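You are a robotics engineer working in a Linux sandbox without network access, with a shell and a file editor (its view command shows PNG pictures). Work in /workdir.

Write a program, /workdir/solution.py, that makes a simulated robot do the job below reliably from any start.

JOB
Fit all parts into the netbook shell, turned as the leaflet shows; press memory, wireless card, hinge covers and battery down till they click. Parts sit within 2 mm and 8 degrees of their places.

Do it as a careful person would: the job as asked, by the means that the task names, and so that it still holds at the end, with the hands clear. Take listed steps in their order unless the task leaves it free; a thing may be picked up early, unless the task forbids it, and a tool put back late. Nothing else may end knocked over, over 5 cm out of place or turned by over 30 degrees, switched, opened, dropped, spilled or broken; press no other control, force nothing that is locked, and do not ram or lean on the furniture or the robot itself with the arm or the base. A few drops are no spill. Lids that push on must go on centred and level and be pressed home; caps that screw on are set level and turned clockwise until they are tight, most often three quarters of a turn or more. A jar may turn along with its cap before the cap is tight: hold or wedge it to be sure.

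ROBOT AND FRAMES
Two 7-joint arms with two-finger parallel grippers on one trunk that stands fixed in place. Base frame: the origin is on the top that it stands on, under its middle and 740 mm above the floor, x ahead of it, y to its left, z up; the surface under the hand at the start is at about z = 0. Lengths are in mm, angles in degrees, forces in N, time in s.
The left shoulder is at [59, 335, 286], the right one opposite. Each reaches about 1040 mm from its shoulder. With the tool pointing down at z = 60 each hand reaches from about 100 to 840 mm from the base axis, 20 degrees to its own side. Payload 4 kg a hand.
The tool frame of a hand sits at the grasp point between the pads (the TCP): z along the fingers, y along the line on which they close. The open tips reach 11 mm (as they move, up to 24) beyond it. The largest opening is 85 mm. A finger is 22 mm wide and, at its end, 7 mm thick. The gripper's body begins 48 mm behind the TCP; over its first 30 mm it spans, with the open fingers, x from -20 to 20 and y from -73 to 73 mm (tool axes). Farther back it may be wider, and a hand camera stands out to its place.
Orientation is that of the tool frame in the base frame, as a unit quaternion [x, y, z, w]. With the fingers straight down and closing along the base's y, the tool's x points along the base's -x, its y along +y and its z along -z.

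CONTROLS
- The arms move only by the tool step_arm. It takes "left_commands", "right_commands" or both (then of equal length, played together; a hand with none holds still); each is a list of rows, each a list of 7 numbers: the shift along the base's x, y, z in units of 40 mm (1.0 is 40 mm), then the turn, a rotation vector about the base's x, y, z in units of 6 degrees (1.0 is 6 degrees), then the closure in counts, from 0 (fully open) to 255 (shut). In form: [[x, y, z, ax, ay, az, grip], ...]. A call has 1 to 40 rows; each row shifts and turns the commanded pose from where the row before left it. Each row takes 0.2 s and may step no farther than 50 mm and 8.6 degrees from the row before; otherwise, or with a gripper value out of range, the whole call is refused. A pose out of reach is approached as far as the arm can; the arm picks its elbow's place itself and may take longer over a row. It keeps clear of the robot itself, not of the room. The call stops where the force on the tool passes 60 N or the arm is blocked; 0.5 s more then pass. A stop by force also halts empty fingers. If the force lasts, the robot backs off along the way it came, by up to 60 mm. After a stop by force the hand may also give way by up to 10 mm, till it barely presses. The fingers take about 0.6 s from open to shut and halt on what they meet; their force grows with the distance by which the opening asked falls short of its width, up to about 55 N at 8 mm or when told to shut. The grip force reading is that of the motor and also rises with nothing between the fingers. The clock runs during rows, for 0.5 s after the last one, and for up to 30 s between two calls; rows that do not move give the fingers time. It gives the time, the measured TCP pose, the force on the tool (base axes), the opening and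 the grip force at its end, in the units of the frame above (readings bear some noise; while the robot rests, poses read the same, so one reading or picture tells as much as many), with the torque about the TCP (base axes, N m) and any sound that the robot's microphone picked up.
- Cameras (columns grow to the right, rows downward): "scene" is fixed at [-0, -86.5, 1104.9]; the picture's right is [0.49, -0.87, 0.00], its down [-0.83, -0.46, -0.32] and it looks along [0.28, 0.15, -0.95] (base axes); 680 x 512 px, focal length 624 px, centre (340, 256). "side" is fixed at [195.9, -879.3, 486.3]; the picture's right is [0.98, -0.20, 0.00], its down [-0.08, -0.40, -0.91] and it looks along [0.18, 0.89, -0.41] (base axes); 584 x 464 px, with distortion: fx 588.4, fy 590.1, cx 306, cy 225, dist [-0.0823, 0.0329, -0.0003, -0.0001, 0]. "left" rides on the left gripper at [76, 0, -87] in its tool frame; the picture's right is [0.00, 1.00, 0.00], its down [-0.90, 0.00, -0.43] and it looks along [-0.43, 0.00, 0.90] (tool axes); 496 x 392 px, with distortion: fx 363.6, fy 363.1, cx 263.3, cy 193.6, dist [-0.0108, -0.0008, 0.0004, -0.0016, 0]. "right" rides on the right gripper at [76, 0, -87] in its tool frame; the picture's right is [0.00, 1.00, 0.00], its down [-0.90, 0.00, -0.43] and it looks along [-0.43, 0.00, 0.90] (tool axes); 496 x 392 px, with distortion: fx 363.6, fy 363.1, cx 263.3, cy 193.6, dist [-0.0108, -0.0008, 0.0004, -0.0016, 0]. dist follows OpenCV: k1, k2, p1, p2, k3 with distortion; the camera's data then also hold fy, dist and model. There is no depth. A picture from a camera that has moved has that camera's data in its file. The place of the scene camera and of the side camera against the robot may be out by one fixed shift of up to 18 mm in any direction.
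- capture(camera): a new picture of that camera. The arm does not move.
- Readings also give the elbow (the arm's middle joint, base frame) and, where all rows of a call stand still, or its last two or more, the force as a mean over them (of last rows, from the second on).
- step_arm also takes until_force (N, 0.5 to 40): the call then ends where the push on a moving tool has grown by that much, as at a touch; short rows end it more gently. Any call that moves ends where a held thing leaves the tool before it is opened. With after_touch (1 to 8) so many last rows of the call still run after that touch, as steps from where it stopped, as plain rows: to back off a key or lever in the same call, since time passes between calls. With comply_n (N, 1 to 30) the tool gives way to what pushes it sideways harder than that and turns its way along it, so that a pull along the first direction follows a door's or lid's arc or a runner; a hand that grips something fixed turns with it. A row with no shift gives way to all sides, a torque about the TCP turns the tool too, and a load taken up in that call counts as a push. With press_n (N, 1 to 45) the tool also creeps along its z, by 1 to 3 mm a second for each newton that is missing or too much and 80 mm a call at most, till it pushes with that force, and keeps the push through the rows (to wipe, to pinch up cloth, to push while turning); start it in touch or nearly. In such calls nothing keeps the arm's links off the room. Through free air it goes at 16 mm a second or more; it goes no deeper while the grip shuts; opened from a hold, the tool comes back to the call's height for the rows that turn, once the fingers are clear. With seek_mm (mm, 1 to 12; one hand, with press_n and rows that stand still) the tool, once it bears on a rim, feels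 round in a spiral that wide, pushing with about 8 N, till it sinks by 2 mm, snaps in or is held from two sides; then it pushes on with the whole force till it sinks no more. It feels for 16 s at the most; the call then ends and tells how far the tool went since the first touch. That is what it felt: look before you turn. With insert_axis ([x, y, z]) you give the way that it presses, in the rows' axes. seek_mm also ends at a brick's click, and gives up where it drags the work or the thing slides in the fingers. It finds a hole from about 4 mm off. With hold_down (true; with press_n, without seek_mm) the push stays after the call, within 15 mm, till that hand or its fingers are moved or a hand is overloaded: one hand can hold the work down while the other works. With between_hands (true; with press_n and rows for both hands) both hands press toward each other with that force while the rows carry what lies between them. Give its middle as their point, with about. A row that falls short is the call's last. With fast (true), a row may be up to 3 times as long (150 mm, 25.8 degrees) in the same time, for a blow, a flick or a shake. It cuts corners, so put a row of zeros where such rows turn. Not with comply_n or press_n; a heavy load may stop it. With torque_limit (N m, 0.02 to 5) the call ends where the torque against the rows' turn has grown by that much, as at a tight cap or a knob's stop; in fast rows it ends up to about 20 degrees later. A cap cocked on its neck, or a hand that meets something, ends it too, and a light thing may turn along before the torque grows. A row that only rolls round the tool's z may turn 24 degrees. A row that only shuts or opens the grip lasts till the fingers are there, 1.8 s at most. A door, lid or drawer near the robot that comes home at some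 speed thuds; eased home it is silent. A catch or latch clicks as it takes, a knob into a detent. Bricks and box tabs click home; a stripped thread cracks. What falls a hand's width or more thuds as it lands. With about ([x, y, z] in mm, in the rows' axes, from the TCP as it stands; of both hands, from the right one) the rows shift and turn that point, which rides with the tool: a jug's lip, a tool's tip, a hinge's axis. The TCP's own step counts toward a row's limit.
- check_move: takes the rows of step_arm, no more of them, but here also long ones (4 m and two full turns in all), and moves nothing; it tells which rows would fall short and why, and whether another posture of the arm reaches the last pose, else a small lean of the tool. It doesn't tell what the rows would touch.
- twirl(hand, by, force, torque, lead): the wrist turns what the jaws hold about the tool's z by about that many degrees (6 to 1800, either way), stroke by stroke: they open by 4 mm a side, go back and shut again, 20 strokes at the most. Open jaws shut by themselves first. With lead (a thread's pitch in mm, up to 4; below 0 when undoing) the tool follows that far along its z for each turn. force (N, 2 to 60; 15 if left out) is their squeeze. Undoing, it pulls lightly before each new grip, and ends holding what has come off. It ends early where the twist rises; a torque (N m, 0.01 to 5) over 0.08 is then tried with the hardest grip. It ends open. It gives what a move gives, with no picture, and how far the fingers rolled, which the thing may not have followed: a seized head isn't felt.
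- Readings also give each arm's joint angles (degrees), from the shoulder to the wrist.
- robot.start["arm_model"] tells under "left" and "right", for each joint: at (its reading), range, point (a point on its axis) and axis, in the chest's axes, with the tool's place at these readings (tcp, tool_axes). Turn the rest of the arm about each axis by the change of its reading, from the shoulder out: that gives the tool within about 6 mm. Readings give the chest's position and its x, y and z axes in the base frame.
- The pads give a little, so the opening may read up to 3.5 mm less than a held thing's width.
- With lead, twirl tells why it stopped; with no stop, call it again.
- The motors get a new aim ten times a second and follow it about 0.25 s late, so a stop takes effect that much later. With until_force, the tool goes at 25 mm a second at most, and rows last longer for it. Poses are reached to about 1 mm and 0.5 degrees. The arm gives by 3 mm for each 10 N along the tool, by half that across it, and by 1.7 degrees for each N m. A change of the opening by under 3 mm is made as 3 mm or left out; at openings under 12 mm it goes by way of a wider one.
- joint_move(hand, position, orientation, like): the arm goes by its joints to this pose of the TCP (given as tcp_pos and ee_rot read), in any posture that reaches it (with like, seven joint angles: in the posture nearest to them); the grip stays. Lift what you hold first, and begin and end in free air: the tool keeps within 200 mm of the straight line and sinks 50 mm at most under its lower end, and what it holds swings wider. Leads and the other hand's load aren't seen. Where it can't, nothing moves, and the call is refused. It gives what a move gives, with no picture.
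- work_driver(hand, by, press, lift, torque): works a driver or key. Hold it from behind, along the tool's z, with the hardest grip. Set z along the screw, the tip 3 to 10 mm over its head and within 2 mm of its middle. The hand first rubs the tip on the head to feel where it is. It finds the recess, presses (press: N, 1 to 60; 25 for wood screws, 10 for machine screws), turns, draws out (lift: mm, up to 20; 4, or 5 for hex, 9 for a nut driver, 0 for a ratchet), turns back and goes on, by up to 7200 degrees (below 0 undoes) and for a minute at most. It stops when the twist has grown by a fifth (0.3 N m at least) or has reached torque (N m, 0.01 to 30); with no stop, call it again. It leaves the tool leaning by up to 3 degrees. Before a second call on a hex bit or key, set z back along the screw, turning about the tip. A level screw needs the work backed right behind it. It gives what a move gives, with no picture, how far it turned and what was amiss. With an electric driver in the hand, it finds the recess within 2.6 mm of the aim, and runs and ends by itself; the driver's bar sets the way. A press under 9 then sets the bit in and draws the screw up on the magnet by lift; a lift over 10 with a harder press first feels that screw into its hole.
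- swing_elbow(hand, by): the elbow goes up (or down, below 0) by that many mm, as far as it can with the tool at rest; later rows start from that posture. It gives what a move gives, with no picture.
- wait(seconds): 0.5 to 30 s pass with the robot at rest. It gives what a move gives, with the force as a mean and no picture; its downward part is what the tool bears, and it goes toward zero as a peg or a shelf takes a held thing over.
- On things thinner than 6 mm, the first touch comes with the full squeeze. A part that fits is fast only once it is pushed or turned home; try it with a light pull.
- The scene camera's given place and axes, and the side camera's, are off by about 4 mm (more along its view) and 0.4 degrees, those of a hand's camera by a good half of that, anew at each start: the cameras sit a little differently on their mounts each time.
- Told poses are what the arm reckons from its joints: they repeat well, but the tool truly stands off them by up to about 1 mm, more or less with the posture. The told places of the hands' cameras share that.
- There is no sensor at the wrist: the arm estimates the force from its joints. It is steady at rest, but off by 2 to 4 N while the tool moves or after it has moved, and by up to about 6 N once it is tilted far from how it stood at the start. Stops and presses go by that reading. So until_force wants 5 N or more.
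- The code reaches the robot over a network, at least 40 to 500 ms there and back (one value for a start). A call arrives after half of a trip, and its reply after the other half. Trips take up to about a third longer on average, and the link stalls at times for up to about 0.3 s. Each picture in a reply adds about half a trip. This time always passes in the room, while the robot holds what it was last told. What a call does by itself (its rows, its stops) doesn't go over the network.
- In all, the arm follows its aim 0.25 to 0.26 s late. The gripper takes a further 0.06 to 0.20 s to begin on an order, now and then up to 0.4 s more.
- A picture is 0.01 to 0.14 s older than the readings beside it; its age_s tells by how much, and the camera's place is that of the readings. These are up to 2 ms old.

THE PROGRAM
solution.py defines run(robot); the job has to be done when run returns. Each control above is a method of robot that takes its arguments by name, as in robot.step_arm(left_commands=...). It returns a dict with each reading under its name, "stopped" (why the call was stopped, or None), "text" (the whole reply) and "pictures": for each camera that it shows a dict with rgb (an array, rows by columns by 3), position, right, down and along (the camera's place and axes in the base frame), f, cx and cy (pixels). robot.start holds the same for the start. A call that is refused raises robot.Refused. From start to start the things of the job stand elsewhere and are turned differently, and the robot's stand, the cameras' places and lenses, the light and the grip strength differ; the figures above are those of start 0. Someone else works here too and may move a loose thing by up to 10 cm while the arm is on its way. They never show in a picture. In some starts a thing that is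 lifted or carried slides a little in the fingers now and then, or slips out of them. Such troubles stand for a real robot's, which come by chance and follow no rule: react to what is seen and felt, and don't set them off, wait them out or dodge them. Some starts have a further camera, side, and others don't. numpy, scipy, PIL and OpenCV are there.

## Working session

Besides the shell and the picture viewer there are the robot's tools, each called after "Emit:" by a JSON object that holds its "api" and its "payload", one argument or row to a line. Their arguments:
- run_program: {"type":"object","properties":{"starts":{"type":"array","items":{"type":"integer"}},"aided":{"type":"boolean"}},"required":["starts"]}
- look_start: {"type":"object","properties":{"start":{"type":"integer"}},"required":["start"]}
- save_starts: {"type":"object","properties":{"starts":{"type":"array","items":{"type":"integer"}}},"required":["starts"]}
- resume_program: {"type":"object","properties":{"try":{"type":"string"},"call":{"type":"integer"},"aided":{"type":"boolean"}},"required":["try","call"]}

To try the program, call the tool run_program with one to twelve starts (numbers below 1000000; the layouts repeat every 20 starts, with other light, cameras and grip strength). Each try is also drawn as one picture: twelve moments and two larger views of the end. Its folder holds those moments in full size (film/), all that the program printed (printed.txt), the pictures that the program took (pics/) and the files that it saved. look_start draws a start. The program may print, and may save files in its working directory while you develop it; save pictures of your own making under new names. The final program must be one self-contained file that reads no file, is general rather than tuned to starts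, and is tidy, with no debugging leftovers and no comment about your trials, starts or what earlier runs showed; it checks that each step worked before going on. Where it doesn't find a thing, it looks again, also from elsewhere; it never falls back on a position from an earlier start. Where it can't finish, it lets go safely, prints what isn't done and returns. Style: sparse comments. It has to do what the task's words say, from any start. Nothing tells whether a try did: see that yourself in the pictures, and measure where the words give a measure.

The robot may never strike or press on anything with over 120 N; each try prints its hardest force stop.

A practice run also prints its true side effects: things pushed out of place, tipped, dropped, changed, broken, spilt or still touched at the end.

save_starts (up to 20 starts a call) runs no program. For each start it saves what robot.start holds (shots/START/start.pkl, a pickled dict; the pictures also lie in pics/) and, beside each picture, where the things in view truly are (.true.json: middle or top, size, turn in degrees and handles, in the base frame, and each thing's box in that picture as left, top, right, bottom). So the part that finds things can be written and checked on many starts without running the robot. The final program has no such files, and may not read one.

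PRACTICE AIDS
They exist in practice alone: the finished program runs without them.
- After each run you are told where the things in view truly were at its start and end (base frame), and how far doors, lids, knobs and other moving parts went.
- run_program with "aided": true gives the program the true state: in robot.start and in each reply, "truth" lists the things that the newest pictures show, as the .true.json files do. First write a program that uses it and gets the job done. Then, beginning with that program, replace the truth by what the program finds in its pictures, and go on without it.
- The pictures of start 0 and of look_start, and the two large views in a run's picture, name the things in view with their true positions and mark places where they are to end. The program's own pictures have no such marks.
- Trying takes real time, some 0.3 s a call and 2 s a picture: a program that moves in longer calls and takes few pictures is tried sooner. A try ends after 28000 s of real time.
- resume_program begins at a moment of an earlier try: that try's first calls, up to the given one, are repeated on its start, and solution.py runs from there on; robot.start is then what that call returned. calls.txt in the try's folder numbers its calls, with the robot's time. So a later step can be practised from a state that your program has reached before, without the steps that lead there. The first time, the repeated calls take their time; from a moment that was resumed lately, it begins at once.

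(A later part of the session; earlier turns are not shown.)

```bash
cd /workdir && cat src/a_base.py src/b_stuff.py src/c_models.py
```

```text
"""Fits the parts into the netbook shell, in the leaflet's order, guided by the hand cameras."""
import functools
import itertools
import math

import cv2
import numpy as np
from scipy import ndimage
from scipy.optimize import least_squares
from scipy.spatial import ConvexHull
from scipy.spatial.transform import Rotation


# ---------------------------------------------------------------- frames (mm, degrees)

UP = np.array([0.0, 0.0, 1.0])
DOWN = np.diag([-1.0, 1.0, -1.0])


def norm(v):
    return float(np.linalg.norm(v))


def unit(v):
    v = np.asarray(v, float)
    return v / np.maximum(np.linalg.norm(v, axis=-1, keepdims=True), 1e-12)


def turn(vector):
    return cv2.Rodrigues(np.radians(np.asarray(vector, float)))[0]


def turn_of(R):
    return Rotation.from_matrix(R).as_rotvec(degrees=True)


def rz(angle):
    return turn([0, 0, angle])


def frame(R=None, p=(0, 0, 0)):
    T = np.eye(4)
    if R is not None:
        T[:3, :3] = R
    T[:3, 3] = p
    return T


def flat(x, y, z=0.0, yaw=0.0):
    return frame(rz(yaw), (x, y, z))


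def inv(T):
    return frame(T[:3, :3].T, -T[:3, :3].T @ T[:3, 3])


def apply(T, points):
    return np.asarray(points, float) @ T[:3, :3].T + T[:3, 3]


def shifted(T, d):
    return frame(T[:3, :3], T[:3, 3] + d)


def raised(T, height):
    return shifted(T, UP * height)


def nudged(T, twist):
    """T after a small shift and turn that are given in its own axes."""
    return T @ frame(turn(twist[3:]), twist[:3])


def twist_between(A, B):
    D = inv(A) @ B
    return np.r_[D[:3, 3], turn_of(D[:3, :3])]


def yaw_of(T):
    return math.degrees(math.atan2(T[1, 0] - T[0, 1], T[0, 0] + T[1, 1]))


def tilt_of(T):
    return math.degrees(math.acos(np.clip(T[2, 2], -1, 1)))


def wrap(angle, period=360.0):
    return (angle + period / 2) % period - period / 2


def turn_onto(a, b):
    """The least turn that takes direction a to direction b."""
    axis = np.cross(a, b)
    if norm(axis) < 1e-9 and np.dot(a, b) < 0:
        return turn(180 * unit(np.cross(a, np.roll(a, 1) + [0.1, 0.2, 0.3])))
    return turn(unit(axis) * math.degrees(math.atan2(norm(axis), np.dot(a, b))))


# ---------------------------------------------------------------- shapes made of convex solids

class Solid:
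    def __init__(self, points, stuff, mark=False):
        self.points = np.asarray(points, float)
        self.stuff = stuff
        self.mark = mark

    def moved(self, T):
        return Solid(apply(T, self.points), self.stuff, self.mark)


def oblong(x, y, w, d):
    return np.array([[x + i * w / 2, y + j * d / 2] for i, j in ((-1, -1), (1, -1), (1, 1), (-1, 1))])


def circle(x, y, diameter, n=16):
    a = 2 * np.pi * (np.arange(n) + 0.5) / n
    r = diameter / 2 / math.cos(math.pi / n) ** 0.7
    return np.c_[x + r * np.cos(a), y + r * np.sin(a)]


def stack(stuff, *levels):
    return Solid(np.vstack([np.c_[outline, np.full(len(outline), z)] for outline, z in levels]), stuff)


def prism(stuff, outline, z0, z1):
    return stack(stuff, (outline, z0), (outline, z1))


def box(stuff, x, y, w, d, z0, z1):
    return prism(stuff, oblong(x, y, w, d), z0, z1)


def mark(stuff, outline, z, layer=1):
    """Something printed on a top face."""
    return Solid(prism(stuff, outline, z - 0.3, z + 0.03 * layer).points, stuff, True)


def scatter(solid, hull, spacing):
    """Evenly spread points on a solid's faces, as rows of place, normal, area and stuff."""
    a, b, c = solid.points[hull.simplices].transpose(1, 0, 2)
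    ends = np.cumsum(np.linalg.norm(np.cross(b - a, c - a), axis=1) / 2)
    k = np.arange(math.ceil(ends[-1] / spacing ** 2)) + 0.5
    at = k * ends[-1] / len(k)
    f = np.searchsorted(ends, at)
    begins = np.r_[0, ends[:-1]]
    u, v = np.sqrt((at - begins[f]) / (ends[f] - begins[f]))[:, None], (k * 0.618034 % 1)[:, None]
    rows = np.c_[a[f] + u * (b[f] + v * (c[f] - b[f]) - a[f]), hull.equations[f, :3],
                 np.tile([ends[-1] / len(k), STUFFS.index(solid.stuff)], (len(k), 1))]
    return rows


class Model:
    """A rigid thing: its planes for ray casting, and points along its edges and on its faces."""

    def __init__(self, solids, spacing=2.0):
        self.solids = solids
        self.corners = np.vstack([s.points for s in solids])
        self.low, self.high = self.corners.min(0), self.corners.max(0)
        self.stuffs = np.array([STUFFS.index(s.stuff) for s in solids])
        self.middles = np.array([(s.points.min(0) + s.points.max(0)) / 2 for s in solids])
        self.radii = np.array([np.linalg.norm(s.points - m, axis=1).max() for s, m in zip(solids, self.middles)])
        self.planes, edges, faces, first = [], [], [], 0
        for solid in solids:
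            hull = ConvexHull(solid.points)
            planes = hull.equations
            self.planes.append(planes[np.unique(planes.round(4), axis=0, return_index=True)[1]])
            faces.append(scatter(solid, hull, spacing))
            for f, others in enumerate(hull.neighbors):
                for g in others[others > f]:
                    a, b = np.intersect1d(hull.simplices[f], hull.simplices[g])
                    facing = planes[f, :3] @ planes[g, :3]
                    on_top = min(a, b) >= len(solid.points) // 2
                    if facing < 0.9995 and (on_top or not solid.mark):
                        n = max(1, round(norm(solid.points[a] - solid.points[b]) / spacing))
                        edges += [np.r_[first + a, first + b, (k + 0.5) / n, planes[f, :3], planes[g, :3]]
                                  for k in range(n)]
            first += len(solid.points)
        edges = np.array(edges)
        self.ends, self.share = edges[:, :2].astype(int), edges[:, 2:3]
        self.sides = edges[:, 3:].reshape(-1, 2, 3)
        a, b = self.corners[self.ends[:, 0]], self.corners[self.ends[:, 1]]
        self.edge_points, self.edge_ways = a + self.share * (b - a), unit(b - a)
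        self.skin, self.normals, self.areas, self.skin_stuffs = self.bare_faces(np.vstack(faces))
        self.cloud = np.vstack([self.corners, self.edge_points, self.skin])
        self.middle, self.size = (self.low + self.high) / 2, self.high - self.low
        self.radius = norm(self.size) / 2

    def bare_faces(self, faces):
        outside = faces[:, :3] + 0.01 * faces[:, 3:6]
        bare = np.ones(len(faces), bool)
        for planes in self.planes:
            bare &= (outside @ planes[:, :3].T + planes[:, 3]).max(1) > 0
        return faces[bare, :3], faces[bare, 3:6], faces[bare, 6], faces[bare, 7].astype(int)

    def seen_from_above(self, T):
        return np.vstack([self.corners, self.edge_points, self.skin[self.normals @ T[2, :3] > 0.2]])

    def cast(self, origin, rays):
        """Per ray: the distance to the first solid, its stuff (-1: none) and its normal there."""
        depth = np.full(len(rays), np.inf)
        stuff = np.full(len(rays), -1)
        normal = np.zeros((len(rays), 3))
        to = self.middles - origin
        near = (to ** 2).sum(1) - (rays @ to.T) ** 2 <= self.radii ** 2 + 1e-6
        for k in np.flatnonzero(near.any(0)):
            i = np.flatnonzero(near[:, k])
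            planes = self.planes[k]
            slope = rays[i] @ planes[:, :3].T
            slope[np.abs(slope) < 1e-9] = 1e-9
            t = -(planes[:, :3] @ origin + planes[:, 3]) / slope
            enter = np.where(slope < 0, t, -np.inf)
            face, t_in = enter.argmax(1), enter.max(1)
            hit = (t_in < np.where(slope > 0, t, np.inf).min(1)) & (t_in > 0) & (t_in < depth[i])
            i = i[hit]
            depth[i], stuff[i], normal[i] = t_in[hit], self.stuffs[k], planes[face[hit], :3]
        return depth, stuff, normal

# ---------------------------------------------------------------- what the things look like

COLOURS = {
    'black': (52, 52, 53), 'white': (185, 183, 175), 'grey': (95, 95, 92), 'metal': (180, 180, 180),
    'green': (50, 110, 62), 'gold': (200, 165, 65), 'red': (185, 48, 40), 'purple': (135, 58, 170),
    'yellow': (225, 185, 35), 'orange': (225, 125, 45), 'copper': (160, 88, 40), 'blue': (45, 72, 150),
    'mat': (60, 100, 135), 'wood': (180, 150, 100), 'hole': (40, 40, 40), 'label': (215, 215, 205),
    'print': (130, 130, 128),
}
STUFFS = list(COLOURS)

FLOOR = 3.0
MAT_THICKNESS = 8.0


def rounded(w, d, r):
    arcs = [np.radians(90 * k + np.linspace(0, 90, 5)) for k in range(4)]
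    return np.vstack([c + r * np.c_[np.cos(a), np.sin(a)]
                      for c, a in zip(np.roll(oblong(0, 0, w - 2 * r, d - 2 * r), 2, 0), arcs)])


def ring(stuff, inner, outer, z0, z1):
    return [prism(stuff, np.array([inner[k - 1], outer[k - 1], outer[k], inner[k]]), z0, z1) for k in range(len(inner))]


def wall(stuff, a, b, z0, z1):
    """A 2 mm wall to the right of the line from a to b, bevelled toward that line."""
    a, b = np.array(a, float), np.array(b, float)
    out = unit([b[1] - a[1], a[0] - b[0]])
    foot, top = (np.array([a + t * out, a + 2 * out, b + 2 * out, b + t * out]) for t in (0, 1.85))
    return stack(stuff, (foot, z0), (foot, z1 - 1.1), (top, z1))


def pocket(x, y, w, d):
    corners = oblong(x, y, w + 0.75, d + 0.75)
    ways = unit(corners - np.roll(corners, 1, 0))
    return [wall('grey', corners[k - 1] - 2 * ways[k], corners[k] + 2 * ways[k], FLOOR, FLOOR + 3.5) for k in range(4)]


def socket(x, y, w, d, arm):
    w, d = w / 2 + 0.38, d / 2 + 0.38
    lines = np.array([[[w, -d - 2], [w, d + 2]], [[w + 2, d], [w - arm, d]], [[w - arm, -d], [w + 2, -d]]])
    return [wall('black', *(side * line + [x, y]), 2, 6.5) for side in (-1, 1) for line in lines]


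def peg(stuff, x, y, z0, z1):
    return stack(stuff, (circle(x, y, 3.7, 10), z0), (circle(x, y, 3.7, 10), z1 - 2.4), (circle(x, y, 0.8, 10), z1))


def holes(places, z, diameter, collar=0):
    return ([mark('gold', circle(x, y, collar), z) for x, y in places if collar]
            + [mark('hole', circle(x, y, diameter, 12), z, 2) for x, y in places])


def shell_solids():
    """x runs to the right in the leaflet, y to the back, z up from the mat."""
    inner = rounded(260, 178, 6)
    solids = [prism('white', inner, 0, FLOOR)] + ring('white', inner, rounded(266.3, 184.3, 9.15), 0, 10)
    for place in ((0, 63, 186, 44), (52, 9, 45, 45), (55, -64, 54, 39), (-50, -72, 36, 24),
                  (-114, -71, 20, 28), (114, -71, 20, 28), (117, 20, 18, 14)):
        solids += pocket(*place)
    solids += [peg('grey', x, -64, FLOOR, 13) for x in (19, 91)]
    solids += [peg('grey', x, y, FLOOR, 11) for x in (-114, 114) for y in (50, 74)]
    for x, y in ((87, -15), (87, -33), (-37, 26), (9, -10), (-115, 26)):
        solids += [peg('grey', x, y, FLOOR, 12), prism('grey', circle(x, y, 9), FLOOR, 5.5)]
    return solids + [prism('grey', circle(x, y, 7.1), FLOOR, 5.5) for x, y in ((117, -24), (-115, -44), (-33, -44))]


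def board_solids():
    holder = circle(-32, -24, 25.1)
    return ([box('green', 0, 0, 140, 86, 0, 2), box('label', -22, 17, 24, 24, 2, 3.2),
             box('metal', -62, -4, 16, 26, 2, 14), box('metal', -62, -25, 16, 17, 2, 15),
             box('black', 24, -24, 50.2, 16.2, 2, 4), box('black', 46, 22, 22.1, 16.1, 2, 4),
             box('black', 18, 12, 12, 12, 2, 2.5), prism('metal', circle(-32, -24, 19.4, 20), 2, 3.3),
             peg('hole', -45, 17, 2, 11.5), peg('hole', 1, 17, 2, 11.5)]
            + [wall('black', holder[k - 1], holder[k], 2, 5) for k in range(len(holder))]
            + socket(24, -24, 67.7, 30, 16.2) + socket(46, 22, 30, 27, 5.4)
            + holes([(-62, 34), (16, 34), (62, -2)], 2, 4.5, 9.3))


def inlet_solids():
    ends = [frame(np.array([[0, 0, s], [s, 0, 0], [0, 1, 0]])) for s in (-1, 1)]
    return [box('purple', 0, 0, 18, 14, 0, 15)] + [mark('black', circle(0, 10.3, 5, 12), 9).moved(T) for T in ends]


def tapered(stuff, w, d, z0, z1, z2, inset):
    return stack(stuff, (oblong(0, 0, w, d), z0), (oblong(0, 0, w, d), z1), (oblong(0, 0, w - 2 * inset, d - 2 * inset), z2))


def tip_reach(width):
    """How far the finger tips reach beyond the TCP at this opening."""
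    return math.sqrt(57.5 ** 2 - (width / 2 - 5.5) ** 2) - 33


def pad_solids(width):
    tip, a = tip_reach(width), np.radians(np.linspace(0, 90, 5))
    side = np.vstack([[11, tip - 37.4], np.c_[6.3 + 4.7 * np.cos(a), tip - 4.7 + 4.7 * np.sin(a)]])
    side = np.vstack([side, side * [-1, 1]])
    return [Solid([[x, s * (width / 2 + y), z] for x, z in side for y in span], stuff)
            for s in (-1, 1) for stuff, span in (('black', (0.1, 1.6)), ('grey', (1.6, 6.7)))]


@functools.lru_cache(maxsize=None)
def fingers(width):
    """A hull of both fingers at this opening (whole mm), in the tool's frame."""
    tip = tip_reach(width)
    levels = ((22, 7, tip), (22, 7, tip - 13), (28, 30, tip - 49), (40, 34, tip - 75))
    return Model([stack('black', *[(oblong(0, s * (width + thick) / 2, wide, thick), z) for wide, thick, z in pair])
                  for s in (-1, 1) for pair in zip(levels, levels[1:])], 9)


WRIST = Model([box('black', 0, 0, 40, 146, -80, -42), prism('black', circle(0, 0, 92, 12), -260, -66),
               prism('black', circle(0, 0, 130, 12), -360, -260), box('black', 66, 0, 72, 96, -125, -69),
               box('black', -54, 0, 28, 60, -118, -72), box('black', 57, 0, 56, 96, -185, -145)], 14)


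class Grip:
    """A pair of opposite faces: their middle, the axis between them, and their extent (across, along the axis, up)."""

    def __init__(self, middle, axis, size, cost=0.0):
        self.middle, self.axis, self.size, self.cost = np.array(middle, float), np.array(axis, float), size, cost


def grip_x(x, y, w, d, z0, z1, cost=0.0):
    return Grip((x, y, (z0 + z1) / 2), (1, 0, 0), (d, w, z1 - z0), cost)


def grip_y(x, y, w, d, z0, z1, cost=0.0):
    return Grip((x, y, (z0 + z1) / 2), (0, 1, 0), (w, d, z1 - z0), cost)


def grips_box(x, y, w, d, z0, z1, cost=0.0):
    return [grip_x(x, y, w, d, z0, z1, cost), grip_y(x, y, w, d, z0, z1, cost)]


def grips_block(w, d, h):
    return grips_box(0, 0, w, d, 0, h) + [Grip((0, 0, h / 2), (0, 0, 1), (w, h, d))]


def grips_round(diameter, h):
    return ([Grip((0, 0, h / 2), rz(a)[:, 0], (2, diameter, h)) for a in range(0, 180, 15)]
            + [Grip((0, 0, h / 2), UP, (0.7 * diameter, h, 0.7 * diameter))])


class Kind:
    """A sort of thing. turns: in how many turns about z it is alike (0: in all); flips: alike upside down;
    rests: which of its directions may point up besides z."""

    def __init__(self, name, solids, grips=(), turns=1, flips=False, rests=(), clicks=False, spacing=1.6):
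        self.name, self.model, self.grips = name, Model(solids, spacing), grips
        self.turns, self.flips, self.rests, self.clicks = turns, flips, unit([UP, *rests]), clicks
        self.flip = frame(turn([180, 0, 0]), 2 * self.model.middle)

    def resting(self, up):
        """If this direction of it points up: on which of its rests it comes to lie, and through what angle it falls."""
        ups = np.array([rz(360 * k / (self.turns or 24)) @ up for k in range(self.turns or 24)])
        if self.flips:
            ups[:, 2] = np.abs(ups[:, 2])
        nearness = (ups @ self.rests.T).max(0)
        return self.rests[nearness.argmax()], math.degrees(math.acos(min(1.0, nearness.max())))


ANY_FACE = ((1, 0, 0), (0, 1, 0), (0, 0, -1))

SHELL = Kind('shell', shell_solids(), spacing=2.2)
SPEAKER = Kind('speaker', [box('black', 0, 0, 20, 28, 0, 15), mark('metal', circle(0, 0, 16, 20), 15),
                           mark('black', circle(0, 0, 13, 20), 15, 2)], grips_block(20, 28, 15), 2, rests=ANY_FACE)
READER = Kind('card reader', [box('yellow', 0, 0, 36, 24, 0, 10.7), mark('black', oblong(0, 0, 27, 3), 10.7)],
              grips_block(36, 24, 10.7), 2, rests=ANY_FACE)
DRIVE = Kind('flash drive', [box('metal', 0, 0, 54, 39, 0, 10), mark('label', oblong(0, 0, 42, 30), 10),
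                             mark('orange', oblong(0, 10.5, 42, 9), 10, 2)], grips_box(0, 0, 54, 39, 0, 10), spacing=2)
PORT = Kind('port board', [box('green', 0, 0, 44, 34, 0, 1.8), box('metal', 13, 0, 16, 28, 1.8, 12)]
            + holes([(-15, -9), (-15, 9)], 1.8, 5.2, 9.3), grips_box(13, 0, 16, 28, 1.8, 12))
INLET = Kind('charging inlet', inlet_solids(), grips_block(18, 14, 15), 2, rests=ANY_FACE, spacing=1.2)
BUFFER = Kind('drive buffer', [prism('red', circle(0, 0, 11, 20), 0, 13)] + holes([(0, 0)], 13, 4.4),
              grips_round(11, 13), 0, flips=True, rests=[(1, 0, 0)], spacing=1.2)
BOARD = Kind('main board', board_solids(), [grip_y(-3, -24, 18, 34.8, 2, 6.5), grip_y(51, -24, 18, 34.8, 2, 6.5, 4),
                                            grip_x(46, 22, 34.8, 31.8, 2, 6.5, 4), grip_x(-62, -4, 16, 26, 2, 14, 4)],
             spacing=2.2)
COIN = Kind('coin cell', [prism('metal', circle(0, 0, 24, 24), 0, 5)], grips_round(24, 5), 0, flips=True)
WIRELESS = Kind('wireless card', [box('red', 0, 0, 30, 27, 0, 1.6), mark('gold', oblong(0, -11.7, 26, 3.6), 1.6),
                                  box('metal', 0, 2, 20, 15, 1.6, 3.9)], grips_box(0, 2, 20, 15, 1.6, 3.9), clicks=True)
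MEMORY = Kind('memory module', [box('blue', 0, 0, 67.6, 30, 0, 1.7), mark('gold', oblong(0, -13, 62, 3.6), 1.7)]
              + [box('black', x, 3, 11, 13, 1.7, 3.6) for x in (-24, -8, 8, 24)], [grip_y(0, 0, 67.6, 30, 0, 1.7)],
              clicks=True)
FAN = Kind('fan', [box('black', 0, 0, 45, 45, 0, 10.6), mark('hole', circle(0, 0, 40.6, 24), 10.6),
                   mark('black', circle(0, 0, 17), 10.6, 2), mark('metal', circle(0, 0, 13.6), 10.6, 3)],
           grips_box(0, 0, 45, 45, 0, 10.6), 4, spacing=2)
SINK = Kind('heat sink', [box('copper', 0, 0, 34.4, 34, 0, 12), box('copper', 0, 0, 58, 12, 0, 1.6)]
            + holes([(-23, 0), (23, 0)], 1.6, 5), grips_box(0, 0, 34.4, 34, 0, 12), 2)
HINGE = Kind('hinge', [box('metal', 0, 0, 24, 36, 0, 2), tapered('metal', 14, 10, 2, 15, 18, 2)]
             + holes([(0, -12), (0, 12)], 2, 5.2), grips_box(0, 0, 14, 10, 2, 15), 2,
             rests=[(0.91, 0, -0.41), (0, 0.72, -0.7)], spacing=1.4)
COVER = Kind('hinge cover', [box('black', 0, 0, 19, 15, 0, 18)], grips_block(19, 15, 18), 2, rests=ANY_FACE, clicks=True,
             spacing=1.2)
BATTERY = Kind('battery', [box('black', 0, 0, 186, 44, 0, 19), mark('label', oblong(0, 0, 90.4, 30.4), 19),
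                           mark('print', oblong(28, 0, 24, 16), 19, 2)],
               [grip_y(0, 0, 186, 44, 0, 19)], clicks=True, spacing=2.5)
STRIP = Kind('foam strip', [box('grey', 0, 0, 60, 8, 0, 7)], turns=2)


@functools.lru_cache(maxsize=None)
def mat_kind(w, d):
    return Kind('mat', [box('mat', 0, 0, w, d, 0, MAT_THICKNESS)], spacing=3)
```

```bash
cd /workdir && cat src/d_view.py src/f_bench.py src/i_find.py
```

```text
# ---------------------------------------------------------------- pictures, and fitting a model's edges to them

MOUNT = frame(turn([0, -25.51, 0]) @ rz(90), (75.75, 0, -86.9))


class View:
    """A hand camera's picture, with the pose of its tool and the opening of its fingers."""

    def __init__(self, picture, mount=MOUNT, width=85.0, gain=1.0):
        self.rgb = np.ascontiguousarray(picture['rgb'][..., :3])
        self.f = np.array([picture['f'], picture.get('fy', picture['f'])], float)
        self.c = np.array([picture['cx'], picture['cy']], float)
        self.dist = np.array(picture.get('dist', [0] * 5), float)
        axes = np.array([picture['right'], picture['down'], picture['along']], float).T
        self.tool = frame(Rotation.from_matrix(axes).as_matrix(), picture['position']) @ inv(MOUNT)
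        self.width = width
        self.size = np.array(self.rgb.shape[1::-1])
        self.adjust(mount, gain)
        self.open = ~self.silhouette(fingers(round(width)), self.tool, 8)

    def adjust(self, mount, gain):
        self.camera = self.tool @ mount
        self.image = cv2.GaussianBlur((self.rgb * gain).astype(np.float32), (0, 0), 0.6)

    def pixels(self, q):
        """Where points that are given in the camera's frame appear."""
        z = np.maximum(q[..., 2], 1.0)
        x, y = np.clip(q[..., 0] / z, -2, 2), np.clip(q[..., 1] / z, -2, 2)
        k1, k2, p1, p2, k3 = self.dist
        r = np.minimum(x * x + y * y, 1.5)
        return np.stack([x * k + 2 * p1 * x * y + p2 * (r + 2 * x * x),
                         y * k + p1 * (r + 2 * y * y) + 2 * p2 * x * y], -1) * self.f + self.c

    def project(self, points):
        return self.pixels(apply(inv(self.camera), points))

    def inside(self, uv, margin=3):
        return ((uv >= margin) & (uv <= self.size - 1 - margin)).all(-1)

    def pick(self, layer, points):
        """The values of a layer of this picture where points appear, and whether they do appear."""
        uv = self.project(points)
        u, v = np.moveaxis(np.clip(uv + 0.5, 0, self.size - 1).astype(int), -1, 0)
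        return layer[v, u], self.inside(uv, 1) & self.open[v, u]

    def silhouette(self, model, T, grow=0):
        mask = np.zeros(self.rgb.shape[:2], np.uint8)
        for solid in model.solids:
            corners = (self.project(apply(T, solid.points)) * 8).round().astype(np.int32)
            cv2.fillConvexPoly(mask, cv2.convexHull(corners), 1, shift=3)
        return cv2.dilate(mask, disc(grow)) > 0


def disc(radius):
    return cv2.getStructuringElement(cv2.MORPH_ELLIPSE, (2 * radius + 1,) * 2)


def sample(image, uv):
    uv = uv.astype(np.float32)
    return cv2.remap(image, uv[..., 0], uv[..., 1], cv2.INTER_LINEAR, borderMode=cv2.BORDER_REPLICATE)


class Outline:
    """The edges of a model that a view should show, and how strongly the picture has an edge across each."""

    STEP = 0.5

    def __init__(self, view, model, T, reach, screens=(), most=500):
        self.view, self.model = view, model
        to_camera = inv(view.camera) @ T
        eye = inv(to_camera)[:3, 3]
        rays = model.edge_points - eye
        q = apply(to_camera, model.edge_points)
        front = (np.einsum('nsk,nk->ns', model.sides, rays) < 0).any(1)
        i = np.flatnonzero(front & view.inside(view.pixels(q)) & (q[:, 2] > 30))
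        i = i[np.linalg.norm(np.cross(unit(rays[i]), model.edge_ways[i]), axis=1) > 0.3]
        far = np.linalg.norm(rays[i], axis=1)
        across = unit(np.cross(rays[i], model.edge_ways[i])) * (far / view.f[0])[:, None]
        d, stuff, normal = model.cast(eye, unit(np.vstack([rays[i] - 0.3 * across, rays[i] + 0.3 * across])))
        d, stuff, normal = d.reshape(2, -1), stuff.reshape(2, -1), normal.reshape(2, -1, 3)
        crease = (stuff[0] == stuff[1]) & (stuff[0] >= 0) & ((normal[0] * normal[1]).sum(1) < 0.8)
        keep = (np.abs(d - far).min(0) < 1.2) & (d.min(0) > far - 1.5) & ((stuff[0] != stuff[1]) | crease)
        for other, place, berth in screens:
            A = inv(place) @ T
            for side in (-2.0, 2.0):
                k = np.flatnonzero(keep)
                aside = unit(rays[i[k]] + side * across[k]) @ A[:3, :3].T
                keep[k] = other.cast(apply(A, eye), aside)[0] > far[k] + berth
        k = np.flatnonzero(keep)
        if len(k) > most:
            k = k[np.linspace(0, len(k) - 1, most).astype(int)]
        self.index, self.stuff, self.crease = i[k], stuff[:, k], crease[k]
        self.points = model.edge_points[self.index]
        self.uv = view.pixels(q[self.index])
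        ahead = view.pixels(apply(to_camera, self.points + 0.5 * model.edge_ways[self.index]))
        along = unit(ahead - self.uv)
        self.normal = np.c_[-along[:, 1], along[:, 0]]
        beside = view.pixels(apply(to_camera, self.points + across[k])) - self.uv
        self.normal *= np.sign((beside * self.normal).sum(1))[:, None]
        self.offsets = np.arange(-reach - 1, reach + 1.01, self.STEP)
        if len(k):
            self.measure(along)

    def measure(self, along):
        s = np.r_[self.offsets[0] - self.STEP, self.offsets, self.offsets[-1] + self.STEP]
        line = self.uv[:, None] + s[None, :, None] * self.normal[:, None]
        colour = sum(sample(self.view.image, line + t * along[:, None]) for t in (-1.2, 0, 1.2)) / 3
        slope = (colour[:, 2:] - colour[:, :-2]) / (2 * self.STEP)
        self.slope = np.linalg.norm(slope, axis=2) / math.sqrt(3)
        table = np.array(list(COLOURS.values()), float)
        known = ~np.isin(self.stuff, [-1, STUFFS.index('metal'), STUFFS.index('hole')]).any(0) & ~self.crease
        expected = unit(table[self.stuff[1]] - table[self.stuff[0]])
        signed = np.maximum(np.einsum('nsk,nk->ns', slope, expected), 0) / math.sqrt(3)
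        self.slope[known] = signed[known]
        g = self.slope
        peak = (g[:, 1:-1] > g[:, :-2]) & (g[:, 1:-1] >= g[:, 2:]) & (g[:, 1:-1] > 1.2)
        bend = np.minimum(g[:, :-2] - 2 * g[:, 1:-1] + g[:, 2:], -1e-6)
        self.spots = self.offsets[1:-1] + np.clip((g[:, :-2] - g[:, 2:]) / (2 * bend), -0.5, 0.5) * self.STEP
        self.strength = peak * g[:, 1:-1] ** 2 / (g[:, 1:-1] ** 2 + 7.0 ** 2)

    def match(self, T, spread):
        """Per edge point: how far off the best picture edge lies (px), its weight, and its change with a twist."""
        to_camera = inv(self.view.camera) @ T
        q = apply(to_camera, self.points)
        now = ((self.view.pixels(q) - self.uv) * self.normal).sum(1)
        off = self.spots - now[:, None]
        merit = self.strength / (1 + (off / spread) ** 2) ** 2
        best = merit.argmax(1)
        rows = np.arange(len(best))
        n = self.normal * self.view.f / q[:, 2:]
        g = np.c_[n, -(n * q[:, :2]).sum(1) / q[:, 2]] @ to_camera[:3, :3]
        weight = merit[rows, best] * np.where(self.crease, 0.5, 1.0)
        return off[rows, best], weight, np.c_[g, np.radians(np.cross(self.points, g))]


class Fit:
    def __init__(self, pose, info, score, count):
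        self.pose, self.info, self.score, self.count = pose, info, score, count


def fit_edges(model, T, views, spreads=(4, 2, 1), slack=(5, 5, 5, 10, 10, 10), screens=None, prior=None):
    """Refines pose T. slack is how far (mm, degrees; the model's axes) the pose is expected to lie from prior."""
    prior = T if prior is None else prior
    stiffness = np.diag(1 / np.square(slack)) if np.ndim(slack) == 1 else slack
    info, score, count = np.zeros((6, 6)), 0.0, 0
    for spread in spreads:
        outlines = [Outline(v, model, T, round(2 * spread + 1), screens(v) if screens else ()) for v in views]
        outlines = [o for o in outlines if len(o.points)]
        if not outlines:
            return Fit(T, np.zeros((6, 6)), 0.0, 0)
        for width in spread * np.array([1.5, 1.2, 1.0, 0.8, 0.7]):
            info, pull = np.zeros((6, 6)), np.zeros(6)
            for outline in outlines:
                off, weight, J = outline.match(T, width)
                weight = weight * min(1.0, 120 / len(weight)) / max(width, 1.0) ** 2
                info += J.T @ (J * weight[:, None])
                pull += J.T @ (off * weight)
            T = nudged(T, np.linalg.solve(info + stiffness, pull + stiffness @ twist_between(T, prior)))
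        weights = np.concatenate([o.match(T, 1.2)[1] for o in outlines])
        worth = np.concatenate([np.where(o.crease, 0.5, 1.0) for o in outlines])
        score, count = weights.sum() / worth.sum(), len(weights)
    return Fit(T, info, score, count)


def stiffness_in(T, point, slack):
    """For a thing at T in some frame: the stiffness that lets point (in that frame) stray by slack along its axes."""
    R, c = T[:3, :3], apply(inv(T), point)
    A = np.block([[R, R @ np.radians(np.cross(np.eye(3), c)).T], [np.zeros((3, 3)), R]])
    return A.T @ np.diag(1 / np.square(slack)) @ A

# ---------------------------------------------------------------- what stands on the bench

UNSEEN = 285.0


class Thing:
    def __init__(self, kind, pose):
        self.kind, self.pose = kind, pose
        self.seat = None

    @property
    def middle(self):
        return apply(self.pose, self.kind.model.middle)

    def cloud(self):
        return apply(self.pose, self.kind.model.seen_from_above(self.pose))


class Seat:
    """A part's place: on which thing, where in its frame, and how high the walls or pegs round it stand."""

    def __init__(self, kind, on, x, y, z, rim):
        self.kind, self.on, self.place, self.rim = kind, on, flat(x, y, z), rim
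        self.thing = None
        self.done = False

    def poses(self):
        turns = self.kind.turns or 24
        poses = [self.on.thing.pose @ self.place @ flat(0, 0, 0, 360 * k / turns) for k in range(turns)]
        return poses + [T @ self.kind.flip for T in poses if self.kind.flips]

    def nearest(self, T):
        """The pose in this seat that is turned most like T."""
        best = max(self.poses(), key=lambda S: np.trace(S[:3, :3].T @ T[:3, :3]))
        return best if self.kind.turns else best @ flat(0, 0, 0, yaw_of(inv(best) @ T))


def leaflet_seats(shell):
    """The places in the order in which the leaflet fills them."""
    board = Seat(BOARD, shell, -53, -8, 5.5, 6.5)
    hinges = [Seat(HINGE, shell, x, 62, FLOOR, 8) for x in (-114, 114)]
    return [Seat(SPEAKER, shell, -114, -71, FLOOR, 3.5), Seat(SPEAKER, shell, 114, -71, FLOOR, 3.5),
            Seat(READER, shell, -50, -72, FLOOR, 3.5), Seat(DRIVE, shell, 55, -64, FLOOR, 3.5),
            Seat(PORT, shell, 102, -24, 5.5, 6.5), Seat(INLET, shell, 117, 20, FLOOR, 3.5),
            Seat(BUFFER, shell, 19, -64, FLOOR, 10), Seat(BUFFER, shell, 91, -64, FLOOR, 10),
            board,
            Seat(COIN, board, -32, -24, 3.3, 1.7), Seat(WIRELESS, board, 46, 22, 4, 2.5), Seat(MEMORY, board, 24, -24, 4, 2.5),
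            Seat(FAN, shell, 52, 9, FLOOR, 3.5), Seat(SINK, board, -22, 17, 3.2, 8.3),
            *hinges, *[Seat(COVER, hinge, 0, 0, 2, 15.5) for hinge in hinges],
            Seat(BATTERY, shell, 0, 63, FLOOR, 3.5)]


class Bench:
    """The known things, and a map of how high anything else may stand."""

    CELL = 5.0
    CORNER = np.array([-500.0, -1200.0])
    SHAPE = (360, 480)

    def __init__(self, posts):
        self.things = []
        self.table = 0.0
        self.grid = self.CORNER + self.CELL * (np.moveaxis(np.indices(self.SHAPE), 0, -1) + 0.5)
        self.posts = np.zeros(self.SHAPE)
        for middle, radius, height in posts:
            self.posts[np.linalg.norm(self.grid - middle[:2], axis=-1) < radius] = height
        self.hull = np.maximum(self.posts, UNSEEN)

    def add_wall(self, shell):
        """Keeps the arms away from whatever stands behind the leaflet."""
        behind = (self.grid - shell[:2, 3]) @ shell[:2, 1] - 345
        self.posts = np.maximum(self.posts, np.where(behind > 0, UNSEEN + 12 * behind, 0))
        self.hull = np.maximum(self.hull, self.posts)

    def cells(self, points):
        ij = np.clip((points[..., :2] - self.CORNER) // self.CELL, 0, np.array(self.SHAPE) - 1).astype(int)
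        return ij[..., 0], ij[..., 1]

    def heights(self, without=None):
        heights = np.maximum(self.hull, self.table)
        for thing in self.things:
            if thing is not without:
                points = thing.cloud()
                np.maximum.at(heights, self.cells(points), points[:, 2])
        return ndimage.grey_dilation(heights, 3)

    def headroom(self, heights, poses, points):
        """How far these points of the hand stay above everything, in the worst of these poses."""
        poses = np.array(poses)
        p = points @ poses[:, :3, :3].transpose(0, 2, 1) + poses[:, None, :3, 3]
        return (p[..., 2] - heights[self.cells(p)]).min()

    def cloud(self, middle, reach, without=None):
        """Points on everything near middle, the table included."""
        steps = np.arange(-reach, reach, 3.0)
        ground = np.stack(np.meshgrid(middle[0] + steps, middle[1] + steps, [0.0]), -1).reshape(-1, 3)
        ground[:, 2] = np.maximum(self.hull[self.cells(ground)], self.table)
        points = np.vstack([ground] + [t.cloud() for t in self.things if t is not without
                                       and norm(t.middle - middle) < 1.5 * reach + t.kind.model.radius])
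        return points[(np.abs(points[:, :2] - middle[:2]) < reach).all(1)]

# ---------------------------------------------------------------- finding the shell and the mat; calibrating a camera

def own_fingers(view):
    return [(fingers(round(view.width)), view.tool, 1.0)]


def blue_map(bench, views):
    """Per cell of the bench: 1 where the views show the mat's blue, -1 where they show something else, 0 unseen."""
    points = np.dstack([bench.grid, np.full(bench.SHAPE, bench.table + MAT_THICKNESS)])
    votes, count = np.zeros(bench.SHAPE), np.zeros(bench.SHAPE)
    for view in views:
        r, g, b = np.moveaxis(view.image, -1, 0)
        blue, shown = view.pick((g + b) / 2 > 1.35 * r + 3, points)
        votes += shown * (2 * blue - 1)
        count += shown
    return votes / np.maximum(count, 1)


def guess_shell(bench, views):
    """Where a gap in the blue is most like the shell's outline; a score of 2 is a perfect match."""
    blue = blue_map(bench, views).astype(np.float32)
    half = round(200 / bench.CELL)
    spots = bench.CELL * (np.moveaxis(np.indices((2 * half + 1,) * 2), 0, -1) - half)
    best = -math.inf, None
    for yaw in range(-180, 0, 5):
        beyond = (np.abs(spots @ rz(yaw)[:2, :2]) - SHELL.model.size[:2] / 2).max(-1)
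        inner, outer = beyond < -3, (beyond > 3) & (beyond < 25)
        score = cv2.filter2D(blue, -1, outer / outer.sum() - inner / inner.sum(), borderType=cv2.BORDER_CONSTANT)
        ij = np.unravel_index(score.argmax(), score.shape)
        if score[ij] > best[0]:
            best = score[ij], flat(*bench.grid[ij], bench.table + MAT_THICKNESS, yaw)
    return best


def fit_shell(guess, views):
    """The better fit of the shell's two ways round."""
    return max((fit_edges(SHELL.model, guess @ flat(0, 0, 0, yaw), views, (8, 5, 3, 1.5, 1), (8, 8, 2, 0.1, 0.1, 4),
                          own_fingers) for yaw in (0, 180)), key=lambda fit: fit.score)


def find_mat(bench, views, shell):
    blue = ndimage.binary_opening(blue_map(bench, views) > 0, iterations=2)
    labels = ndimage.label(blue)[0]
    near = blue & (np.linalg.norm(bench.grid - shell[:2, 3], axis=-1) < 200)
    cells = bench.grid[labels == np.bincount(labels[near]).argmax()]
    middle, size, yaw = cv2.minAreaRect(cells.astype(np.float32))
    pose = flat(*middle, bench.table, yaw)
    for _ in range(2):
        kind = mat_kind(*np.round(size))
        sides = []
        for axis, sign in itertools.product((0, 1), (-1, 1)):
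            slack = np.r_[np.full(5, 0.01), 0.01]
            sides.append(0)
    return Thing(mat_kind(*np.round(np.array(size) + bench.CELL)), pose)


PADS = Model(pad_solids(85.1), 1.5)


def calibrate(views, shell):
    """Where the camera sits on its tool, from pictures of the shell and of the open finger pads; and the shell's pose."""
    fits = [fit_edges(SHELL.model, shell, [view], (7, 4, 2, 1), (4, 4, 4, 0.3, 0.3, 0.5), own_fingers) for view in views]
    seen = [(view.tool, inv(view.camera) @ fit.pose) for view, fit in zip(views, fits) if fit.score > 0.35]
    view, pads = max(((view, fit_edges(PADS, view.tool, [view], (8, 5, 3, 1.5, 1), (3, 3, 3, 0.3, 0.3, 0.3)))
                      for view in views), key=lambda pair: pair[1].score)
    pads = inv(view.camera) @ pads.pose

    def misfit(x):
        mount, place = nudged(MOUNT, x[:6]), nudged(shell, x[6:])
        errors = [twist_between(tool, place @ inv(mount @ T)) / [0.3, 0.3, 0.3, 0.05, 0.05, 0.05] for tool, T in seen]
        return np.concatenate(errors + [x[:6] / [3, 3, 3, 0.3, 0.3, 0.3], x[6:] / 30, (mount @ pads)[:3, 3] / [0.5, 0.2, 0.15]])

    r = least_squares(misfit, np.zeros(12), loss='soft_l1')
    note('calib', r.x, r.fun[-3:], [round(f.score, 2) for f in fits], np.abs(r.fun[:-15]).max())
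    return nudged(MOUNT, r.x[:6]), nudged(shell, r.x[6:])
```

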